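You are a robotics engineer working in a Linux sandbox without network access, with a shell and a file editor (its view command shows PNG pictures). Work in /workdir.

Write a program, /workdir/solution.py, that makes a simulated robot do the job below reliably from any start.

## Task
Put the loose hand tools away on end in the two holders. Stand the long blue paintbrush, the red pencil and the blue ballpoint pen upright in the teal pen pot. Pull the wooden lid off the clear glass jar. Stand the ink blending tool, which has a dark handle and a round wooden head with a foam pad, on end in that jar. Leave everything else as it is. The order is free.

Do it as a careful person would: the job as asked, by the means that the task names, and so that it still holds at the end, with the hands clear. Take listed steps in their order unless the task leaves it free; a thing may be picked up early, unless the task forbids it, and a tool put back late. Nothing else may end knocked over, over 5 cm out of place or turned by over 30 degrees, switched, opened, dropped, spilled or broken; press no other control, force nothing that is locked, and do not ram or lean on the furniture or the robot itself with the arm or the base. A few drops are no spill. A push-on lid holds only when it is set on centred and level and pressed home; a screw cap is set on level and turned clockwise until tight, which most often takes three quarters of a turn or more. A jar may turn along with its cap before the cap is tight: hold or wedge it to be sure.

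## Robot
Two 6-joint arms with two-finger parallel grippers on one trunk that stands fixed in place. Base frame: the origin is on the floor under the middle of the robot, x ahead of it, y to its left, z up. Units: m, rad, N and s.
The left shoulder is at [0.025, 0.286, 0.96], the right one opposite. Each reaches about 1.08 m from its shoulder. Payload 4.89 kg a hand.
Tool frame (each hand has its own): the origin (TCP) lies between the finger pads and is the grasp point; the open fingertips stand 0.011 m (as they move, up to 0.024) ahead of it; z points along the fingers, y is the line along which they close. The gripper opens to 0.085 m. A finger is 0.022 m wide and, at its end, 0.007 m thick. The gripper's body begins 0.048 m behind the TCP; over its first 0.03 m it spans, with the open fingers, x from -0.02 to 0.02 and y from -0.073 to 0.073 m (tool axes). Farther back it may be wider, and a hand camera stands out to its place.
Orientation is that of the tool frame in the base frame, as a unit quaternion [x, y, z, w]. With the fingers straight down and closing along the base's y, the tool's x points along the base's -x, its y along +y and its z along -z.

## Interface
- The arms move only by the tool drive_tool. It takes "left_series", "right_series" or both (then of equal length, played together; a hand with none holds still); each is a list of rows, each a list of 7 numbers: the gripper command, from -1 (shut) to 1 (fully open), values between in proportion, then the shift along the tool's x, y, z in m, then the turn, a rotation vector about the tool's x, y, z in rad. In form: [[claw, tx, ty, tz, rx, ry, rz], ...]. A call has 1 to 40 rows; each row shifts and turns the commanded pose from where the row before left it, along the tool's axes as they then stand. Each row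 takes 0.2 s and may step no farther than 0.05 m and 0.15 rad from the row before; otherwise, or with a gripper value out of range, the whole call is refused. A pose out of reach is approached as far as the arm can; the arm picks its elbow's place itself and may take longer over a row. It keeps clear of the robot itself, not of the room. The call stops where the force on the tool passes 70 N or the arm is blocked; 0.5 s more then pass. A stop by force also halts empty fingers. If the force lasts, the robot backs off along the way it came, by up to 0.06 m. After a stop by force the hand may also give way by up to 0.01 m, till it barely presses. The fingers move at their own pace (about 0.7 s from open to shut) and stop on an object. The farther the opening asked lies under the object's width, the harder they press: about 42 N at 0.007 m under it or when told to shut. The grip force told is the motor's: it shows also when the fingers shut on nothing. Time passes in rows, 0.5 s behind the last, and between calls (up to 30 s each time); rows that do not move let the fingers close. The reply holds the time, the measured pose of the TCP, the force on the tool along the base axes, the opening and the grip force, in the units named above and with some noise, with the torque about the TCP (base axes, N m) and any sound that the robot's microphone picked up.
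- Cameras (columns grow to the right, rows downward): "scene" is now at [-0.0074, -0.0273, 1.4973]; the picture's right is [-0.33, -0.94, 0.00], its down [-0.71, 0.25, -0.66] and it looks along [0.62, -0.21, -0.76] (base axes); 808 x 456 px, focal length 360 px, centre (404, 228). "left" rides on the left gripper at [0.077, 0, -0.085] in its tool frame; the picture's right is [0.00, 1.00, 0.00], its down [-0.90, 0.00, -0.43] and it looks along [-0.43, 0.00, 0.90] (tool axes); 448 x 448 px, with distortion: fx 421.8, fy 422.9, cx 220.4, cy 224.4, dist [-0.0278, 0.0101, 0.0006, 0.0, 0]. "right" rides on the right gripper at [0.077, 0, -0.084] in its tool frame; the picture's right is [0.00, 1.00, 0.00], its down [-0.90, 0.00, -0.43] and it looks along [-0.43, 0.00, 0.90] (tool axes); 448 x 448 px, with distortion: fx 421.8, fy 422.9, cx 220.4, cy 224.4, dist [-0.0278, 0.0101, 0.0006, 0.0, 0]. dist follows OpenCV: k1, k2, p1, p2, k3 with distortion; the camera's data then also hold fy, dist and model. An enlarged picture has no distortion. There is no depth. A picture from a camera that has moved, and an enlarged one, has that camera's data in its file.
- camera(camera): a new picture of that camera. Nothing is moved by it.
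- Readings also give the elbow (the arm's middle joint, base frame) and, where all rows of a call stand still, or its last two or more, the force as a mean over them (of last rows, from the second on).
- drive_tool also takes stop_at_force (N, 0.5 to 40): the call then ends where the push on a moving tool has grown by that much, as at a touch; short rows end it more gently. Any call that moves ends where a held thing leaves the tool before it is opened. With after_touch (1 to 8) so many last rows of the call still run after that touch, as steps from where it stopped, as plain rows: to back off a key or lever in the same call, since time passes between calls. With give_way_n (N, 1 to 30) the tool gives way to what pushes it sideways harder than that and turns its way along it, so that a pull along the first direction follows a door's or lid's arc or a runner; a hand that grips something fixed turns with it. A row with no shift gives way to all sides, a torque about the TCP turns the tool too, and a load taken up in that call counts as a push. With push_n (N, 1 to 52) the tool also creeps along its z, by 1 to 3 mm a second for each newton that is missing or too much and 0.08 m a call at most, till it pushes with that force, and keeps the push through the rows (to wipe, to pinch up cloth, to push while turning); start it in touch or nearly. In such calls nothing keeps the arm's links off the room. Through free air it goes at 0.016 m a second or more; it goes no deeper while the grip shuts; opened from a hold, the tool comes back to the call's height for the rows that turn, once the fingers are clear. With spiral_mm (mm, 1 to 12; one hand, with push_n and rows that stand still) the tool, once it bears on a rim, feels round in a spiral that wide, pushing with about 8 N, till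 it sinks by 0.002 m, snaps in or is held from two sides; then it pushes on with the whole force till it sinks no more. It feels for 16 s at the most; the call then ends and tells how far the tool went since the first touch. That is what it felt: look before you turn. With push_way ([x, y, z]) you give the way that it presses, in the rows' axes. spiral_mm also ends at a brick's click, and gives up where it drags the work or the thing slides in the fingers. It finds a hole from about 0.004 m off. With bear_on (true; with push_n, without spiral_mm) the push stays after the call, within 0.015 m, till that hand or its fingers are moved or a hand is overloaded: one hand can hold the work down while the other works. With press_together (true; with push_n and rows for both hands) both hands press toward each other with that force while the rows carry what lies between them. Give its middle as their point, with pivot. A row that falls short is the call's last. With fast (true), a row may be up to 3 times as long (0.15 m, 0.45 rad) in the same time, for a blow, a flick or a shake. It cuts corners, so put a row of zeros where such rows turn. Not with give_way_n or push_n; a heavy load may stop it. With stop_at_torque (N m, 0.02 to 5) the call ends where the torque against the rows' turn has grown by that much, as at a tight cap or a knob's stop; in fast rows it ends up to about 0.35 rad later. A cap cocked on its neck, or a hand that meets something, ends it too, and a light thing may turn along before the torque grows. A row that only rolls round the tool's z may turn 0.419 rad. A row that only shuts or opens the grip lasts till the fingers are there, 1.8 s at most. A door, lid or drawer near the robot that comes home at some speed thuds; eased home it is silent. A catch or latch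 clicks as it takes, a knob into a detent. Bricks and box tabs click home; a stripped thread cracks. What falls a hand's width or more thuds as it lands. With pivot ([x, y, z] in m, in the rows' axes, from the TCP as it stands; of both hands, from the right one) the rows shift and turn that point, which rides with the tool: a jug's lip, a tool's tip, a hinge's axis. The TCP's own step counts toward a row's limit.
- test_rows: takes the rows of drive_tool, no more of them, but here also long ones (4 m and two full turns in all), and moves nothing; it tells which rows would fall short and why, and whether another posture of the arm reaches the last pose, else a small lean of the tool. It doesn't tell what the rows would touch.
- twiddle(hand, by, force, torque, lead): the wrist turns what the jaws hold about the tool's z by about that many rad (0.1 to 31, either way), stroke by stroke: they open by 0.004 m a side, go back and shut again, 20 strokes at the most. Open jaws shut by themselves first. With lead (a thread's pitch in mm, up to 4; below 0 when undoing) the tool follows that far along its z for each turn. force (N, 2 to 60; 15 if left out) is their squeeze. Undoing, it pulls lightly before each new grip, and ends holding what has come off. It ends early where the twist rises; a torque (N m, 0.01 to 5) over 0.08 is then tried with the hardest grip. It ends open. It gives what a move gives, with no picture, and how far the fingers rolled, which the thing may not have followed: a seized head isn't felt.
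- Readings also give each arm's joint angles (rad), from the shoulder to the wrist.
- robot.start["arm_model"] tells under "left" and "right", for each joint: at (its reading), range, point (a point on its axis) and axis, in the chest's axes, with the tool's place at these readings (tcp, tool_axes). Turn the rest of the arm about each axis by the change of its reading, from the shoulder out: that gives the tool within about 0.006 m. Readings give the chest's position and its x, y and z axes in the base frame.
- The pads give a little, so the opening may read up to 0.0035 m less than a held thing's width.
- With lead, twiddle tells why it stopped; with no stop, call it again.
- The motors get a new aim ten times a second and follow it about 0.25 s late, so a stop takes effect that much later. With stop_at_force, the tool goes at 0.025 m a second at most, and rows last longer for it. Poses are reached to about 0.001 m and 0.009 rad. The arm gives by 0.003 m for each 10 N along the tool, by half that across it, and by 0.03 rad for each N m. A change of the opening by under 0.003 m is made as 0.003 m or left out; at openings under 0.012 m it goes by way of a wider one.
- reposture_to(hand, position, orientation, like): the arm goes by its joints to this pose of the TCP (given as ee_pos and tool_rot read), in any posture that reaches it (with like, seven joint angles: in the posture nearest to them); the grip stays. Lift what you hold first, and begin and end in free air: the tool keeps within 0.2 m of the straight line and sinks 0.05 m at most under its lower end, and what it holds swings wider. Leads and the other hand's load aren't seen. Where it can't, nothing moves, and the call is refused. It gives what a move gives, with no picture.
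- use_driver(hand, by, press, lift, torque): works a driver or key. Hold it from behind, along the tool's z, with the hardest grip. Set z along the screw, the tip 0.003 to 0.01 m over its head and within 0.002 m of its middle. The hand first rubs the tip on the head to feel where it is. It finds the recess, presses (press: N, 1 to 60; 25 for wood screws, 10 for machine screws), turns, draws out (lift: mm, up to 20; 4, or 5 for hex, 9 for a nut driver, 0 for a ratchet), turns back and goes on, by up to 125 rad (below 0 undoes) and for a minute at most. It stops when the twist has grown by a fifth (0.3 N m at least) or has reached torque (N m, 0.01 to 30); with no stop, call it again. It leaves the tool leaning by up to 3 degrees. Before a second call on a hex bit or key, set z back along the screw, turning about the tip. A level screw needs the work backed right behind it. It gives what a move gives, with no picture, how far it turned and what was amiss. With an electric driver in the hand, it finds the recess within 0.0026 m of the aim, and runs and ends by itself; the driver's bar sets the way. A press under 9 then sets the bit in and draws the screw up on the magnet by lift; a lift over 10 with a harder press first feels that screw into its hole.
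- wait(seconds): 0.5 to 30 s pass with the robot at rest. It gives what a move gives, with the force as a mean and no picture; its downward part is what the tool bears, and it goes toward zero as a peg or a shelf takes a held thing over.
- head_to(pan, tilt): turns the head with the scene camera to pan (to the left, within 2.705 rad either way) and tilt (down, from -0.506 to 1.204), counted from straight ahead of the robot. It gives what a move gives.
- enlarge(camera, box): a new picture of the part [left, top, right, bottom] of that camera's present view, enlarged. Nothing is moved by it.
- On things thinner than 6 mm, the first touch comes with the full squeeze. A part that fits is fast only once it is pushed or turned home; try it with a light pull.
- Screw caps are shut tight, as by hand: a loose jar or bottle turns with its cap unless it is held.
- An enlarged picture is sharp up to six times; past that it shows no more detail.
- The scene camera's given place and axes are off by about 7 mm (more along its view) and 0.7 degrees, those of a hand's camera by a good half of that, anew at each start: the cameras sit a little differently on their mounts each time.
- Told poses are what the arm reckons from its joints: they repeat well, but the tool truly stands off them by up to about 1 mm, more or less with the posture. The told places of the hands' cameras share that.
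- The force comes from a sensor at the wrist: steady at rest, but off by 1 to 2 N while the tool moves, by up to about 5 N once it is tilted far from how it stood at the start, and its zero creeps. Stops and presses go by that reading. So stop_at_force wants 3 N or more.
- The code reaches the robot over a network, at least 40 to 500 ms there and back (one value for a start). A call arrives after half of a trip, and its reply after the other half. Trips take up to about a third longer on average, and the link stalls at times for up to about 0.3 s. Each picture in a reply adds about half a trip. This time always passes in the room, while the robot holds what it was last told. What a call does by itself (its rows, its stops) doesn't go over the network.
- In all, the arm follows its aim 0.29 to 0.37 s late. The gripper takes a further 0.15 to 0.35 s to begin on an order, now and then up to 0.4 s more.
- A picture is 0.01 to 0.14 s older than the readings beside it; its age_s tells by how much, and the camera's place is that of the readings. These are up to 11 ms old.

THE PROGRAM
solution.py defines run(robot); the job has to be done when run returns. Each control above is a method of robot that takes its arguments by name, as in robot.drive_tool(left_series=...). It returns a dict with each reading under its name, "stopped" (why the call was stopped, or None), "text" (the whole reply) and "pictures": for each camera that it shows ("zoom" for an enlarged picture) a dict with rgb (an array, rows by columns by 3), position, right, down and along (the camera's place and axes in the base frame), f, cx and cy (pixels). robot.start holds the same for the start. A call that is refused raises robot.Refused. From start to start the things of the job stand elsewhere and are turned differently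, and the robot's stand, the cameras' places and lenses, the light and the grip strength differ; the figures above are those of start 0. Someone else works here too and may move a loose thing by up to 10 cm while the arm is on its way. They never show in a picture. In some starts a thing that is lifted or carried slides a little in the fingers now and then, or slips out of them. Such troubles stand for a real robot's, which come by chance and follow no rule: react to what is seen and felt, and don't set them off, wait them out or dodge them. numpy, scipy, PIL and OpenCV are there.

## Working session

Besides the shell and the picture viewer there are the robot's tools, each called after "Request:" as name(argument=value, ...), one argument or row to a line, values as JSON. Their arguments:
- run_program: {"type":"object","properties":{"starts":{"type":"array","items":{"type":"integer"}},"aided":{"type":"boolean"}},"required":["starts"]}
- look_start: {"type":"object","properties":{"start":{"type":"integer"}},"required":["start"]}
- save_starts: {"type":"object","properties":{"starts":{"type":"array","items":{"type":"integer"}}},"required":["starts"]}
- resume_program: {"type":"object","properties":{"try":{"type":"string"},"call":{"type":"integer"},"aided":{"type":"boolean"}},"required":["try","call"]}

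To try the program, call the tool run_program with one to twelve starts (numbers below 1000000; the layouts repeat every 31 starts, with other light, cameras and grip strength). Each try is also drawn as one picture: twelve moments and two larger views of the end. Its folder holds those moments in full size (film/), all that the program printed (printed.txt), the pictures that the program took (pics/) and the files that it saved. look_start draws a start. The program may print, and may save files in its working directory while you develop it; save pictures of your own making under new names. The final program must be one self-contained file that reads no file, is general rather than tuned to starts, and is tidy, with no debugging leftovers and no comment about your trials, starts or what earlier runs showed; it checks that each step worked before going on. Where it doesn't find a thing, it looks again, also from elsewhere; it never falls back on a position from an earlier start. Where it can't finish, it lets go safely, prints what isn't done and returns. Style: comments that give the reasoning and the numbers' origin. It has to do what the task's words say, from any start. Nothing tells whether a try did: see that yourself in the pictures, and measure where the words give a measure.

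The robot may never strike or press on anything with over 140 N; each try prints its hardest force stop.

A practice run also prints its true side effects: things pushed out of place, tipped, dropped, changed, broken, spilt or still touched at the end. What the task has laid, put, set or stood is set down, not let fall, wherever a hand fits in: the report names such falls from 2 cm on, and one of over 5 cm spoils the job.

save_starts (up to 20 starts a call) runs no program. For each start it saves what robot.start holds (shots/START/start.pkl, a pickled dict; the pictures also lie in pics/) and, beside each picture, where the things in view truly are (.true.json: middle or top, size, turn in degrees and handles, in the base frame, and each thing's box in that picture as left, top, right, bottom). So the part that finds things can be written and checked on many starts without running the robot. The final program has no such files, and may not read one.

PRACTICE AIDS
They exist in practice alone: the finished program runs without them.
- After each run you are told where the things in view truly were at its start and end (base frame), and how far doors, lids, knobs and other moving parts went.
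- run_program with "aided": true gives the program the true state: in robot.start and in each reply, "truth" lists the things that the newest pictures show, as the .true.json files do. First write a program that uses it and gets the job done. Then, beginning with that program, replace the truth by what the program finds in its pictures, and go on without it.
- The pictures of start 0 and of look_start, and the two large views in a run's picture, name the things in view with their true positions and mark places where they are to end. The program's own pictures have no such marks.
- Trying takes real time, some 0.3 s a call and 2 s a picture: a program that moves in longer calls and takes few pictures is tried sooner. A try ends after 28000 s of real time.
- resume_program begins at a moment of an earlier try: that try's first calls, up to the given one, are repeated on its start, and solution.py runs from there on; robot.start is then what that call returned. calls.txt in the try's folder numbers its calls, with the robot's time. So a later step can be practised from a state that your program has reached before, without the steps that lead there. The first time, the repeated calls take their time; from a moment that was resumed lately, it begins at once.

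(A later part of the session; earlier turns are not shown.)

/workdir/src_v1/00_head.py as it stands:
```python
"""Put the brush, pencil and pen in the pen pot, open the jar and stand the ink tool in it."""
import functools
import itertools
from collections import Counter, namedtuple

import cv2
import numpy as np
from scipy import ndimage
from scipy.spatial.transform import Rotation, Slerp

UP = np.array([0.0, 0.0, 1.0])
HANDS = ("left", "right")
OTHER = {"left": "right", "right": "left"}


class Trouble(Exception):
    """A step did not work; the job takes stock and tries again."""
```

View /workdir/view/a.png

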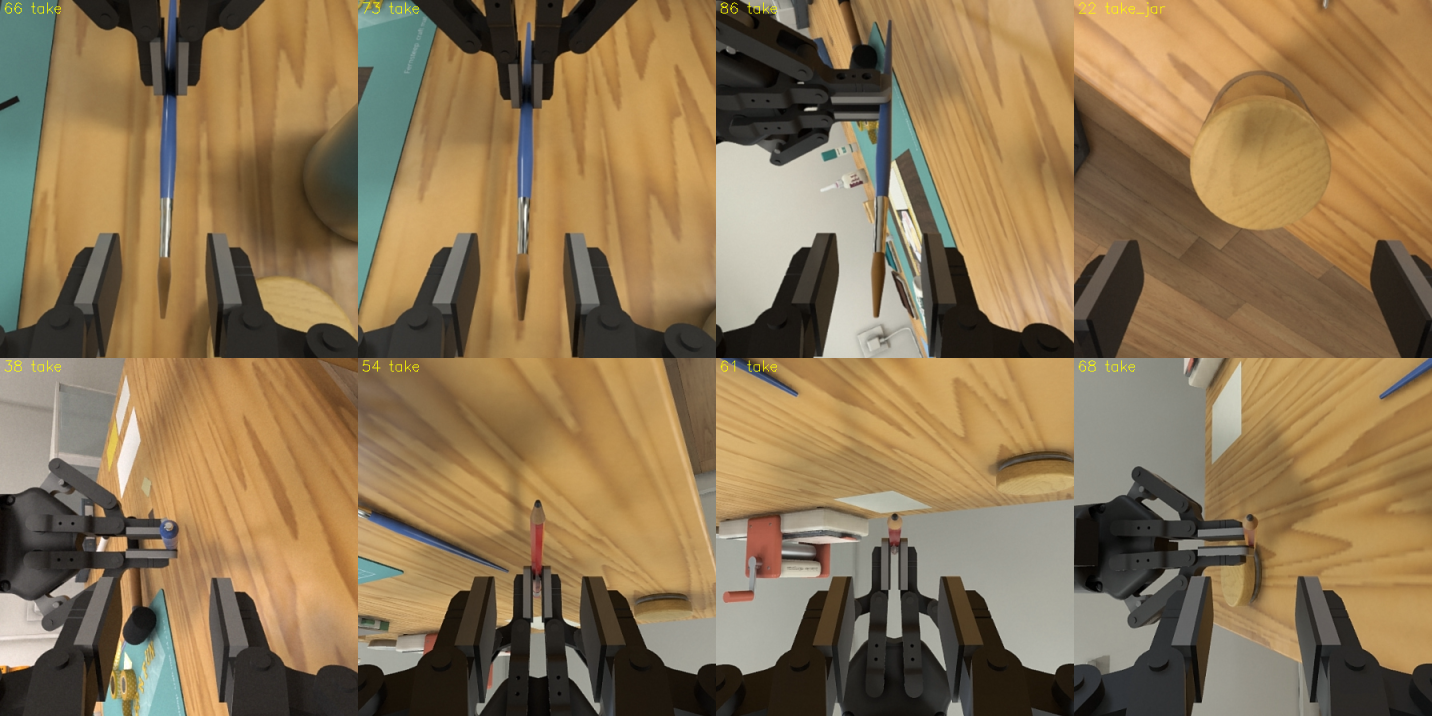

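```bash
cd /workdir; wc -l src/*; cat src/00_head.py src/10_geometry.py src/20_arm.py src/25_things.py
```

```text
    20 src/00_head.py
   100 src/10_geometry.py
   128 src/20_arm.py
   105 src/25_things.py
   275 src/30_motion.py
   387 src/40_vision.py
   352 src/50_plan.py
   290 src/60_eyes.py
   339 src/70_job.py
  1996 total
"""Put the brush, pencil and pen in the pen pot, open the jar and stand the ink tool in it."""
import contextlib
import functools
import itertools
from collections import Counter, namedtuple

import cv2
import numpy as np
from scipy import ndimage
from scipy.spatial.transform import Rotation, Slerp

UP = np.array([0.0, 0.0, 1.0])
HANDS = ("left", "right")
OTHER = {"left": "right", "right": "left"}


class Trouble(Exception):
    """A step did not work; the job takes stock and tries again."""


# ---------------------------------------------------------------------------------------------
# Poses are 4 x 4 matrices in the base frame. Most helpers also take stacks of them.
# ---------------------------------------------------------------------------------------------

def unit(v):
    v = np.asarray(v, float)
    return v / np.maximum(np.linalg.norm(v, axis=-1, keepdims=True), 1e-12)


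def dot(a, b):
    return np.sum(a * b, axis=-1)


def heading(angle):
    """The level unit vector at this angle from the base's x."""
    angle = np.asarray(angle, float)
    return np.stack([np.cos(angle), np.sin(angle), np.zeros_like(angle)], -1)


def angle_between(a, b):
    return np.arccos(np.clip(dot(unit(a), unit(b)), -1, 1))


def flat_distance(a, b):
    return np.linalg.norm(np.asarray(a)[..., :2] - np.asarray(b)[..., :2], axis=-1)


def make_pose(origin, y_axis, z_axis):
    origin, y, z = np.broadcast_arrays(origin, unit(y_axis), unit(z_axis))
    pose = np.zeros(origin.shape[:-1] + (4, 4))
    pose[..., :3, :] = np.stack([np.cross(y, z), y, z, origin], -1)
    pose[..., 3, 3] = 1
    return pose


def reaching(origin, azimuth, tilt=0.0, flip=1):
    """The hand with its fingers tilted from straight down toward an azimuth, closing on a level
    line. The camera is on the upper side, or with flip -1 on the lower."""
    tilt, flip, way = np.asarray(tilt)[..., None], np.asarray(flip)[..., None], heading(azimuth)
    return make_pose(origin, flip * np.cross(way, UP), np.sin(tilt) * way - np.cos(tilt) * UP)


def azimuth_of(v):
    return np.arctan2(v[..., 1], v[..., 0])


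def combinations(*choices):
    """Every combination of the choices, as one flat array for each."""
    return [grid.ravel() for grid in np.meshgrid(*choices, indexing="ij")]


def circle(count):
    return np.arange(count) * 2 * np.pi / count


def shifted(pose, by):
    by = np.asarray(by, float)
    pose = np.array(np.broadcast_to(pose, np.broadcast_shapes(pose.shape[:-2], by.shape[:-1]) + (4, 4)))
    pose[..., :3, 3] += by
    return pose


def backed(pose, distance):
    """The pose drawn back along its fingers."""
    return shifted(pose, -np.asarray(distance)[..., None] * pose[..., :3, 2])


def turned(pose, turn, about):
    """The pose turned by a rotation vector (base axes) about a point."""
    rotation = Rotation.from_rotvec(turn).as_matrix()
    motion = np.zeros(rotation.shape[:-2] + (4, 4))
    motion[..., :3, :3] = rotation
    motion[..., :3, 3] = about - np.einsum("...ij,...j->...i", rotation, about)
    motion[..., 3, 3] = 1
    return motion @ pose


def to_base(pose, point):
    return np.einsum("...ij,...j->...i", pose[..., :3, :3], point) + pose[..., :3, 3]


def to_local(pose, point):
    return np.einsum("...ji,...j->...i", pose[..., :3, :3], point - pose[..., :3, 3])


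def straight(start, end, spacing=0.01):
    """Poses on the straight way between two; 1 rad of turn counts as 0.3 m."""
    turn = Rotation.from_matrix(end[:3, :3] @ start[:3, :3].T).as_rotvec()
    shift = end[:3, 3] - start[:3, 3]
    count = int(max(np.linalg.norm(shift), 0.3 * np.linalg.norm(turn)) / spacing) + 2
    share = np.linspace(0, 1, count)[:, None]
    return shifted(turned(start, share * turn, start[:3, 3]), share * shift)


def segment_distance(points, a, b):
    span = b - a
    share = np.clip(dot(points - a, span) / max(dot(span, span), 1e-12), 0, 1)
    return np.linalg.norm(points - a - share[..., None] * span, axis=-1)


# ---------------------------------------------------------------------------------------------
# The arms: kinematics and a body of spheres, to plan moves that keep off the room.
# ---------------------------------------------------------------------------------------------

FULL_OPENING = 0.085
PAD_HALF_WIDTH = 0.011
CAMERA_PLACE = np.array([0.077, 0, -0.085])
SQUINT = 0.365          # from the fingers' direction to the middle of the view that they leave free


def tip_ahead(opening):
    """How far the fingertips stand ahead of the TCP. They swing on links of 0.057 m, which
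    gives the told 0.011 m when open and 0.024 m when shut."""
    return 0.024 - 0.057 + np.sqrt(0.057 ** 2 - (opening / 2 - 0.006) ** 2)


def gripper_spheres(opening):
    """Rows of x, y, z and radius in the tool frame. The fingers' 16 rows come first."""
    tip, half = tip_ahead(opening), opening / 2
    rows = []
    for side in (-1, 1):
        for x in (-0.0075, 0.0075):
            rows += [[x, side * (half + 0.0035), tip - back, 0.0035] for back in (0.0035, 0.015)]
        rows += [[x, side * (half + 0.007), tip - 0.03, 0.008] for x in (-0.005, 0.005)]
        rows += [[x, side * (half + 0.016), tip - 0.05, 0.014] for x in (-0.006, 0.006)]
    for side in (-1, 1):
        rows += [[0, side * (0.5 * half + 0.032), -0.062, 0.021], [0, side * 0.04, -0.088, 0.022]]
    rows += [[0, 0, -0.078, 0.028], [0, 0, -0.105, 0.04], [0, 0, -0.135, 0.042]]
    rows += [[0.082, 0, -0.096, 0.028], [0.05, 0, -0.115, 0.018]]    # the camera and its bracket
    return np.array(rows)


FINGER_SPHERES = 16


class Arm:
    """One arm, in the posture family that it starts in: elbow up and wrist unflipped."""

    # Joints are kept this far inside their ranges. The elbow (third) and the wrist's bend
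    # (fifth) also keep off their singular, stretched-out positions.
    JOINT_MARGIN = 0.12
    LEAST_ELBOW = 0.3
    LEAST_WRIST = 0.3
    MOST_ROLL = 2.93        # the controller turns the last joint by up to 2.967 rad

    def __init__(self, model, chest):
        used = [0, 1, 3, 4, 5, 6]                   # the third of the seven joints is fixed
        points = np.array(model["point"])[used]
        self.side = np.sign(points[0, 1])
        self.base = points[0] + chest
        lengths = np.linalg.norm(np.diff(points, axis=0), axis=1)
        across = -self.side * np.array(model["axis"][1])
        self.shoulder_in, self.elbow_in, _, self.wrist_in = (points[1:5] - points[0]) @ across
        self.upper = np.sqrt(lengths[1] ** 2 - (self.shoulder_in - self.elbow_in) ** 2)
        self.fore = lengths[2]
        self.link = abs((points[5] - points[4]) @ np.array(model["axis"][5]))
        self.tool = abs((np.array(model["tcp"]) - points[4]) @ np.array(model["axis"][6]))
        self.limits = np.array(model["range"])[used] + [self.JOINT_MARGIN, -self.JOINT_MARGIN]
        self.limits[2, 0] = self.LEAST_ELBOW
        self.limits[4] = self.LEAST_WRIST, np.pi - self.LEAST_WRIST
        self.limits[5] = -self.MOST_ROLL, self.MOST_ROLL

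    def _skeleton(self, q):
        out = heading(-self.side * q[..., 0])
        left = np.cross(UP, out)
        inward = -self.side * left

        def slanted(angle):
            return np.sin(angle)[..., None] * out + np.cos(angle)[..., None] * UP

        upper = self.upper * slanted(q[..., 1])
        shoulder = self.base + self.shoulder_in * inward
        elbow = self.base + self.elbow_in * inward + upper
        wrist1 = elbow + self.fore * slanted(q[..., 1] + q[..., 2])
        wrist2 = wrist1 + (self.wrist_in - self.elbow_in) * inward
        link = slanted(q[..., 1] + q[..., 2] - q[..., 3] + np.pi / 2)
        centre = wrist2 + self.link * link
        z = np.sin(q[..., 4, None]) * np.cross(left, link) + np.cos(q[..., 4, None]) * inward
        x = -np.cos(q[..., 5, None]) * link + self.side * np.sin(q[..., 5, None]) * np.cross(z, link)
        # Each link as a capsule: its two ends, its radius and how many spheres stand for it.
        capsules = [(shoulder, shoulder + upper, 0.062, 6),
                    (shoulder + upper, elbow, 0.065, 3),
                    (elbow, wrist1, 0.046, 9),
                    (wrist1 - 0.015 * inward, wrist2, 0.046, 4),
                    (wrist2 - 0.015 * link, centre, 0.046, 4),
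                    (centre - 0.015 * z, centre + 0.08 * z, 0.043, 4)]
        return make_pose(centre + self.tool * z, np.cross(z, x), z), capsules

    def forward(self, q):
        return self._skeleton(q)[0]

    def inverse(self, pose):
        """Joint angles for the poses, and whether each is within reach and the limits."""
        x, z = pose[..., :3, 0], pose[..., :3, 2]
        centre = pose[..., :3, 3] - self.tool * z - self.base
        sideways = self.wrist_in / np.maximum(np.linalg.norm(centre[..., :2], axis=-1), 1e-6)
        azimuth = np.arctan2(centre[..., 1], centre[..., 0]) + self.side * np.arcsin(np.minimum(sideways, 1))
        out = heading(azimuth)
        left = np.cross(UP, out)
        link = unit(np.cross(z, left))
        wrist = centre - self.link * link
        r, h = dot(wrist, out), wrist[..., 2]
        cosine = (r * r + h * h - self.upper ** 2 - self.fore ** 2) / (2 * self.upper * self.fore)
        elbow = np.arccos(np.clip(cosine, -1, 1))
        lift = np.arctan2(r, h) - np.arctan2(self.fore * np.sin(elbow), self.upper + self.fore * np.cos(elbow))
        pitch = lift + elbow - np.arctan2(dot(link, out), link[..., 2]) + np.pi / 2
        lowest = self.limits[3].mean() - np.pi
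        q = np.stack([-self.side * azimuth, lift, elbow, (pitch - lowest) % (2 * np.pi) + lowest,
                      np.arccos(np.clip(-self.side * dot(z, left), -1, 1)),
                      np.arctan2(self.side * dot(x, np.cross(z, link)), -dot(x, link))], -1)
        return q, (sideways < 1) & np.all((q >= self.limits[:, 0]) & (q <= self.limits[:, 1]), -1)

    def strain(self, q):
        """A cost that is 0 for easy postures and grows to 1 for each joint at its limit."""
        room = np.minimum(q - self.limits[:, 0], self.limits[:, 1] - q)
        return np.sum(np.clip(1 - room / 0.45, 0, 1) ** 2, -1)

    def spheres(self, q, on_tool):
        """Centres and radii of the spheres that ride on the tool, and then of the links."""
        pose, capsules = self._skeleton(q)
        centres = [to_base(pose[..., None, :, :], on_tool[:, :3])]
        radii = [on_tool[:, 3]]
        for a, b, radius, count in capsules:
            centres.append(a[..., None, :] + np.linspace(0, 1, count)[:, None] * (b - a)[..., None, :])
            radii.append(np.full(count, radius))
        return np.concatenate(centres, -2), np.concatenate(radii)


# ---------------------------------------------------------------------------------------------
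# The things of the job. Their sizes were measured in close pictures; no place is assumed.
# ---------------------------------------------------------------------------------------------

TABLE = 0.76            # height of the table top
CAN_RADIUS = 0.04       # of pot, jar and lid alike
BORE = 0.0365           # inner radius of pot and jar
FLOOR = 0.004           # height of their floors
HEIGHT = {"pot": 0.098, "jar": 0.094, "closed jar": 0.11, "lid": 0.026}
LID_RIM = 0.016         # the part of the lid that stands out of the jar; the rest is its plug

BLUE, RED, DARK, GREY, TEAL, LID_WOOD, NAVY = range(7)      # the colour layers of a picture

# Where a tool is: the end that goes down in the holder, and the way from there to its top.
Line = namedtuple("Line", "foot axis")
# An upright cylinder on the table. A solid one has a bore below 0.
Can = namedtuple("Can", "centre height bore")


def table_grid(low, high, step):
    """Points of the table between two corners, as rows by columns."""
    x, y = np.meshgrid(np.arange(low[0], high[0], step), np.arange(low[1], high[1], step), indexing="ij")
    return np.stack([x, y, np.full(x.shape, TABLE)], -1)


def on_table(xy):
    xy = np.asarray(xy, float)[..., :2]
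    return np.concatenate([xy, np.full(xy.shape[:-1] + (1,), TABLE)], -1)


def line_to_base(pose, line):
    return Line(to_base(pose, line.foot), to_base(pose, line.axis) - pose[..., :3, 3])


def line_to_local(pose, line):
    return Line(to_local(pose, line.foot), to_local(pose, line.axis + pose[..., :3, 3]))


def stands(line):
    return bool(np.all(line.axis[..., 2] > 0.7))


def part_of(lines, index):
    return Line(lines.foot[index], lines.axis[index])


class Tool:
    """A hand tool as a round body with bands of colour, given in mm from its foot.

    outline: rows of distance and radius. bands: rows of start, end, layer and weight, the main
    colour first. pinches: where one hand may pick it off the table, the best place first. grip: where the other takes it
    over, far enough up to stand it in the holder. depth: how far behind the fingertips that point
    then is (the pads are 37 mm long). slants: the angles that it may then make with the fingers.
    slope: how it lies.
    """

    def __init__(self, name, holder, outline, bands, pinches, grip, depth=16, slants=(0.55, 0.85), slope=0.0):
        self.name, self.holder, self.slope = name, holder, slope
        self.outline = np.array(outline) / 1000
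        self.bands = [(start / 1000, end / 1000, layer, weight) for start, end, layer, weight in bands]
        self.pinches, self.grip, self.depth = np.array(pinches) / 1000, grip / 1000, depth / 1000
        self.slants = sorted({sign * slant for slant in slants for sign in (-1, 1)})
        self.length, self.girth = self.outline.max(0)
        self.colour = bands[0][2]

    def radius(self, along):
        return np.interp(along, *self.outline.T)

    def point(self, line, along):
        return line.foot + np.asarray(along)[..., None] * line.axis

    def middle(self, line):
        return self.point(line, self.length / 2)

    def points(self, line, count=12):
        """Points along its axis; for a stack of lines, along the last axis but one."""
        return line.foot[..., None, :] + np.linspace(0, self.length, count)[:, None] * line.axis[..., None, :]

    def spheres(self, line):
        return np.column_stack([self.points(line), self.radius(np.linspace(0, self.length, 12))])

    def lying(self, middle, yaw):
        """The line of the tool at rest on the table."""
        axis = np.cos(self.slope) * heading(yaw) - np.sin(self.slope) * UP
        foot = np.asarray(middle) - self.length / 2 * axis
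        foot[..., 2] = TABLE + self.girth
        return Line(foot, axis)


# The ink tool stands on its foam. It is shorter than the jar, so only fingers that come from above
# can put it in, and a deeper grip would bring their knuckles onto the rim. It lies on its head and the bulb of its handle, hence the slope.
INK = Tool("ink blending tool", "jar", [(0, 16), (27, 16), (29, 8), (38, 5.5), (68, 11.7), (76, 8), (79, 4)],
           [(42, 78, BLUE, 1)], pinches=(16, 68), grip=68, depth=12, slants=(0.0, 0.15), slope=0.07)
# The pen goes in tip down, the pencil point up, and the brush bristles up, so that they are not bent.
PEN = Tool("pen", "pot", [(0, 1), (18, 4.7), (134, 4.8), (142, 3)],
           [(53, 134, BLUE, 1), (18, 53, DARK, 1), (5, 18, GREY, 0.7)], pinches=(48, 28, 66, 130), grip=122)
PENCIL = Tool("pencil", "pot", [(0, 3.5), (157, 3.8), (172, 0.5)],
              [(23, 157, RED, 1), (9, 23, GREY, 1)], pinches=(65, 35, 12, 100, 145), grip=138)
BRUSH = Tool("paintbrush", "pot", [(0, 1.6), (140, 4.5), (165, 4), (170, 3), (210, 3), (225, 1)],
             [(0, 165, BLUE, 1), (165, 196, GREY, 1)], pinches=(85, 55, 30, 140, 185), grip=155)

# From short to long, so that the hand is above what stands in the pot already.
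TOOLS = (INK, PEN, PENCIL, BRUSH)
```

```bash
cd /workdir; cat src/30_motion.py
```

```text
# ---------------------------------------------------------------------------------------------
# The room as the planner knows it, and the moves through it.
# ---------------------------------------------------------------------------------------------

CLUTTER = 0.05          # the mallet, the tallest thing near the bare strip, is 0.04 m high


def box_gap(beside, above):
    """The signed distance to a solid, from those to its side and to its top."""
    return np.hypot(np.maximum(beside, 0), np.maximum(above, 0)) + np.minimum(np.maximum(beside, above), 0)


class Room:
    """The table and what stands or lies on it."""

    def __init__(self):
        # The things of the job are on a bare strip between the table's front edge and the craft
        # things behind. Until the survey has measured both, all ahead counts as cluttered table.
        self.edge = self.back = 0.45
        self.cans = {}              # a Can for "pot", "jar" and, once it is off, "lid"
        self.tools = {}             # a Tool and its Line by name

    def inside(self, holder):
        """The names of the tools that stand in a holder."""
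        return [name for name, (tool, line) in self.tools.items() if tool.holder == holder and holder in self.cans
                and stands(line) and flat_distance(line.foot, self.cans[holder].centre) < CAN_RADIUS]

    def put_can(self, name, centre, closed=False):
        """Enter a can's place. What stands in it has moved with it."""
        for inside in self.inside(name):
            tool, line = self.tools[inside]
            self.tools[inside] = tool, Line(line.foot + on_table(centre) - self.cans[name].centre, line.axis)
        solid = closed or name == "lid"
        self.cans[name] = Can(on_table(centre), HEIGHT["closed jar" if closed else name], -1 if solid else BORE)

    def jar_is_open(self):
        return "jar" in self.cans and self.cans["jar"].bore > 0

    def ground_gap(self, centres):
        x, z = centres[..., 0], centres[..., 2] - TABLE
        return np.minimum(box_gap(self.edge - x, z), box_gap(self.back - x, z - CLUTTER))

    def things_gap(self, centres, ignore=()):
        gap = np.full(centres.shape[:-1], 1.0)
        for name, can in self.cans.items():
            if name not in ignore:
                out = flat_distance(centres, can.centre)
                beside = np.maximum(out - CAN_RADIUS, can.bore - out)
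                gap = np.minimum(gap, box_gap(beside, centres[..., 2] - TABLE - can.height))
        for name, (tool, line) in self.tools.items():
            if name not in ignore:
                ends = tool.point(line, [tool.girth / 2, tool.length - tool.girth / 2])
                gap = np.minimum(gap, segment_distance(centres, *ends) - tool.girth)
        return gap

    def free_radius(self, points, ignore=()):
        """How far these points of the table are from the borders of the strip and all that is on it."""
        points = on_table(points) + 0.005 * UP
        gap = np.minimum(points[..., 0] - self.edge, self.back - points[..., 0])
        for name, can in self.cans.items():
            if name not in ignore:
                gap = np.minimum(gap, flat_distance(points, can.centre) - CAN_RADIUS)
        return np.minimum(gap, self.things_gap(points, ignore))

    def spots(self, step):
        """A grid of points on the strip, as far to each side as the arms work in comfort."""
        return table_grid((self.edge + 0.05, -0.72), (self.back - 0.04, 0.46), step).reshape(-1, 3)


class Rig:
    """Both arms: their readings, what they hold, and planned moves."""

    ROW_SHIFT, ROW_TURN, MOST_ROWS = 0.045, 0.135, 40     # a tenth under drive_tool's limits
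    MARGIN = 0.025                                        # kept to the room on free moves

    def __init__(self, robot, room):
        self.robot, self.room = robot, room
        self.reading = robot.start
        chest = np.array(robot.start["chest position"])
        self.arms = {hand: Arm(robot.start["arm_model"][hand], chest) for hand in HANDS}
        self.asked = {hand: self.width(hand) for hand in HANDS}       # the opening asked for
        self.load = {hand: np.zeros((0, 4)) for hand in HANDS}        # held thing, as spheres
        self.random = np.random.default_rng(0)

    def pose(self, hand):
        pose = np.eye(4)
        pose[:3, :3] = Rotation.from_quat(self.reading[hand + "_tool_rot"]).as_matrix()
        pose[:3, 3] = self.reading[hand + "_ee_pos"]
        return pose

    def joints(self, hand):
        return np.array(self.reading[hand + "_joint angles"])[[0, 1, 3, 4, 5, 6]]

    def width(self, hand):
        return min(self.reading[hand + "_grip_width"], FULL_OPENING)

    def force(self, hand):
        return np.array(self.reading[hand + "_wrist_force"])

    def body(self, hand, loaded=True):
        """The spheres of an arm as it stands, with or without what it holds."""
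        on_tool = np.vstack([gripper_spheres(self.width(hand))] + loaded * [self.load[hand]])
        return self.arms[hand].spheres(self.joints(hand), on_tool)

    def clearance(self, hand, q, opening=None, load=None, ignore=(), low=False, other=True):
        """The least gap between the arm at these joint angles and anything else.

        `low` is for poses in which the fingers and the load are meant to be at the table.
        """
        load = self.load[hand] if load is None else load
        gripper = gripper_spheres(self.width(hand) if opening is None else opening)
        centres, radii = self.arms[hand].spheres(q, np.vstack([load, gripper]))
        first = len(load) + FINGER_SPHERES if low else 0
        gap = np.min(self.room.things_gap(centres, ignore) - radii, -1)
        gap = np.minimum(gap, (self.room.ground_gap(centres) - radii)[..., first:].min(-1))
        # The trunk and head lie within 0.2 m of the base's z; only the upper arm comes nearer.
        trunk = np.linalg.norm(centres[..., :2], axis=-1) - radii - 0.2
        gap = np.minimum(gap, trunk[..., :len(load) + len(gripper)].min(-1))
        if other:
            gap = np.minimum(gap, spheres_gap(centres, radii, *self.body(OTHER[hand])))
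        return gap

    def assess(self, hand, poses, **how):
        """Joint angles and clearance for poses; the clearance is -1 where out of reach."""
        q, reachable = self.arms[hand].inverse(poses)
        gap = np.full(reachable.shape, -1.0)
        if reachable.any():
            gap[reachable] = self.clearance(hand, q[reachable], **how)
        return q, gap

    def drive(self, hand, rows, **options):
        """Play rows of shift and turn at the opening asked for. Returns why they were stopped."""
        claw = float(np.clip(2 * self.asked[hand] / FULL_OPENING - 1, -1, 1))
        rows = [[claw] + [float(value) for value in row] for row in rows]
        for first in range(0, len(rows), self.MOST_ROWS):
            series = {hand + "_series": rows[first:first + self.MOST_ROWS]}
            self.reading = self.robot.drive_tool(**series, **options)
            if self.reading["stopped"]:
                return self.reading["stopped"]
        return None

    def follow(self, hand, path, pace=1.0, **options):
        """Go along a path of poses that starts where the hand is, easing in and out."""
        places, turns = path[:, :3, 3], Rotation.from_matrix(path[:, :3, :3])
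        steps = np.maximum(np.linalg.norm(np.diff(places, axis=0), axis=1) / self.ROW_SHIFT,
                           (turns[:-1].inv() * turns[1:]).magnitude() / self.ROW_TURN) / pace
        along = np.concatenate([[0], np.cumsum(steps + 1e-9)])
        weights = [0.3, 0.7] + [1.0] * max(int(np.ceil(along[-1] - 2)), 0) + [0.7, 0.3]
        marks = np.concatenate([[0], np.cumsum(weights)]) / sum(weights) * along[-1]
        marks = np.minimum(marks, along[-1])
        places = np.stack([np.interp(marks, along, column) for column in places.T], -1)
        turns = Slerp(along, turns)(marks)
        back = turns[:-1].inv()
        rows = np.hstack([back.apply(np.diff(places, axis=0)), (back * turns[1:]).as_rotvec()])
        return self.drive(hand, rows, **options)

    def line(self, hand, goal, pace=1.0, **options):
        return self.follow(hand, straight(self.pose(hand), goal), pace, **options)

    def glide(self, hand, goal, pace=0.3):
        """Go straight to a pose where nothing should be in the way."""
        stopped = self.line(hand, goal, pace)
        if stopped:
            raise Trouble(f"the {hand} arm was stopped: {stopped}")

    def feel(self, hand, goal, last):
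        """Go straight toward a pose, creeping over the last stretch. Tells if a touch stopped it.

        The force reading is 2 N off in motion, so 5 N is the least that is surely a touch. A
        stop comes 0.35 s late, which at this creep is 0.002 m.
        """
        way = goal[:3, 3] - self.pose(hand)[:3, 3]
        if np.linalg.norm(way) > last + 0.003 and self.line(hand, shifted(goal, -last * unit(way)), 0.12,
                                                            stop_at_force=7):
            return True
        return bool(self.line(hand, goal, 0.025, stop_at_force=5))

    def grip(self, hand, opening):
        """Drive the fingers toward an opening and return the width that they stop at."""
        self.asked[hand] = opening
        self.drive(hand, np.zeros((2, 6)))
        return self.width(hand)

    def detours(self, hand, start, goal):
        """Joint-space via points to try, the shortest ways first."""
        arm = self.arms[hand]
        yield []

        def raised(q, by):
            pose = arm.forward(q)
            inward = unit((arm.base - pose[:3, 3]) * [1, 1, 0])
            for draw_in in (0.0, 0.05, 0.12):
                via, reachable = arm.inverse(shifted(pose, by * UP + draw_in * inward))
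                if reachable:
                    return [via]
            return []

        for by in (0.05, 0.1, 0.16, 0.24):
            first, last = raised(start, by), raised(goal, by)
            yield from (raised((start + goal) / 2, by), first, last, first + last)
        for attempt in range(300):
            spread = (0.15 + attempt / 400) * np.array([0.6, 0.5, 0.6, 1, 1, 1])
            via = start + self.random.uniform(0.2, 0.8) * (goal - start) + self.random.normal(0, spread)
            via = np.clip(via, arm.limits[:, 0], arm.limits[:, 1])
            by = self.random.choice([0.03, 0.08, 0.15])
            yield raised(start, by) + [via] + raised(goal, by)

    def route(self, hand, goal, ignore=()):
        """A path of poses to the goal that keeps clear, or None."""
        arm = self.arms[hand]
        start, end = arm.inverse(self.pose(hand))[0], arm.inverse(goal)
        if not end[1]:
            return None
        ends = np.array([start, end[0]])
        at_ends = self.clearance(hand, ends, ignore=ignore)
        for tried, vias in enumerate(self.detours(hand, *ends)):
            corners = [ends[0], *vias, ends[1]]
            q = np.vstack([np.linspace(a, b, int(np.abs(b - a).max() / 0.025) + 2)[:-1]
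                           for a, b in zip(corners, corners[1:])] + [ends[1:]])
            path = arm.forward(q)
            # A load stays over the table if it can, so that a slip does not lose it.
            if len(self.load[hand]) and tried < 150:
                ahead = to_base(path, self.load[hand][:, :3].mean(0))[:, 0]
                if ahead.min() < min(self.room.edge + 0.04, ahead[0], ahead[-1]) - 0.005:
                    continue
            # Close to its ends a path may be as tight as they are.
            gone = np.linalg.norm(path[:, None, :3, 3] - path[[0, -1], :3, 3], axis=-1)
            need = np.minimum(self.MARGIN, np.min(at_ends + 0.15 * gone, axis=1)) - 0.003
            if np.all(self.clearance(hand, q, ignore=ignore) >= need):
                return path
        return None

    def travel(self, hand, goal, pace=1.0, ignore=()):
        """Go to a pose through free air."""
        path = self.route(hand, goal, ignore)
        if path is None:
            raise Trouble(f"no clear way for the {hand} arm")
        stopped = self.follow(hand, path, pace)
        if stopped:
            raise Trouble(f"the {hand} arm was stopped: {stopped}")
        miss = np.linalg.norm(self.pose(hand)[:3, 3] - goal[:3, 3])
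        if miss > 0.02:
            raise Trouble(f"the {hand} arm fell {miss:.2f} m short")

    def park(self, hand):
        """Go to the side, where the arm is out of the head's view and the other arm's way."""
        side = self.arms[hand].side
        goal = reaching(np.array([0.53, side * 0.49, 1.1]), np.pi + side * 0.4)
        if np.abs(self.pose(hand) - goal).max() > 0.04:
            self.travel(hand, goal)

    def park_both(self):
        """The arm that is in the other's way goes first."""
        try:
            self.park("left")
        except Trouble:
            self.park("right")
            self.park("left")
        self.park("right")

    def draw_clear(self, hand):
        """Go a short straight way, up or back along the fingers, whichever keeps clearest."""
        start = self.pose(hand)
        goals = [shifted(backed(start, back), up * UP) for back, up in ((0, 0.07), (0.08, 0), (0.06, 0.04), (0, 0))]
        gaps = [np.minimum(self.assess(hand, straight(start, goal))[1], 0.03) for goal in goals]
        self.line(hand, goals[np.argmax([gap.min() + gap.mean() for gap in gaps])], 0.2)


def spheres_gap(centres, radii, other_centres, other_radii):
    """The least gap between two sets of spheres, or between those of two stacks of sets."""
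    squared = (dot(centres, centres)[..., None] + dot(other_centres, other_centres)[..., None, :]
               - 2 * centres @ np.swapaxes(other_centres, -1, -2))
    return np.min(np.sqrt(np.maximum(squared, 0)) - radii[:, None] - other_radii, axis=(-1, -2))
```

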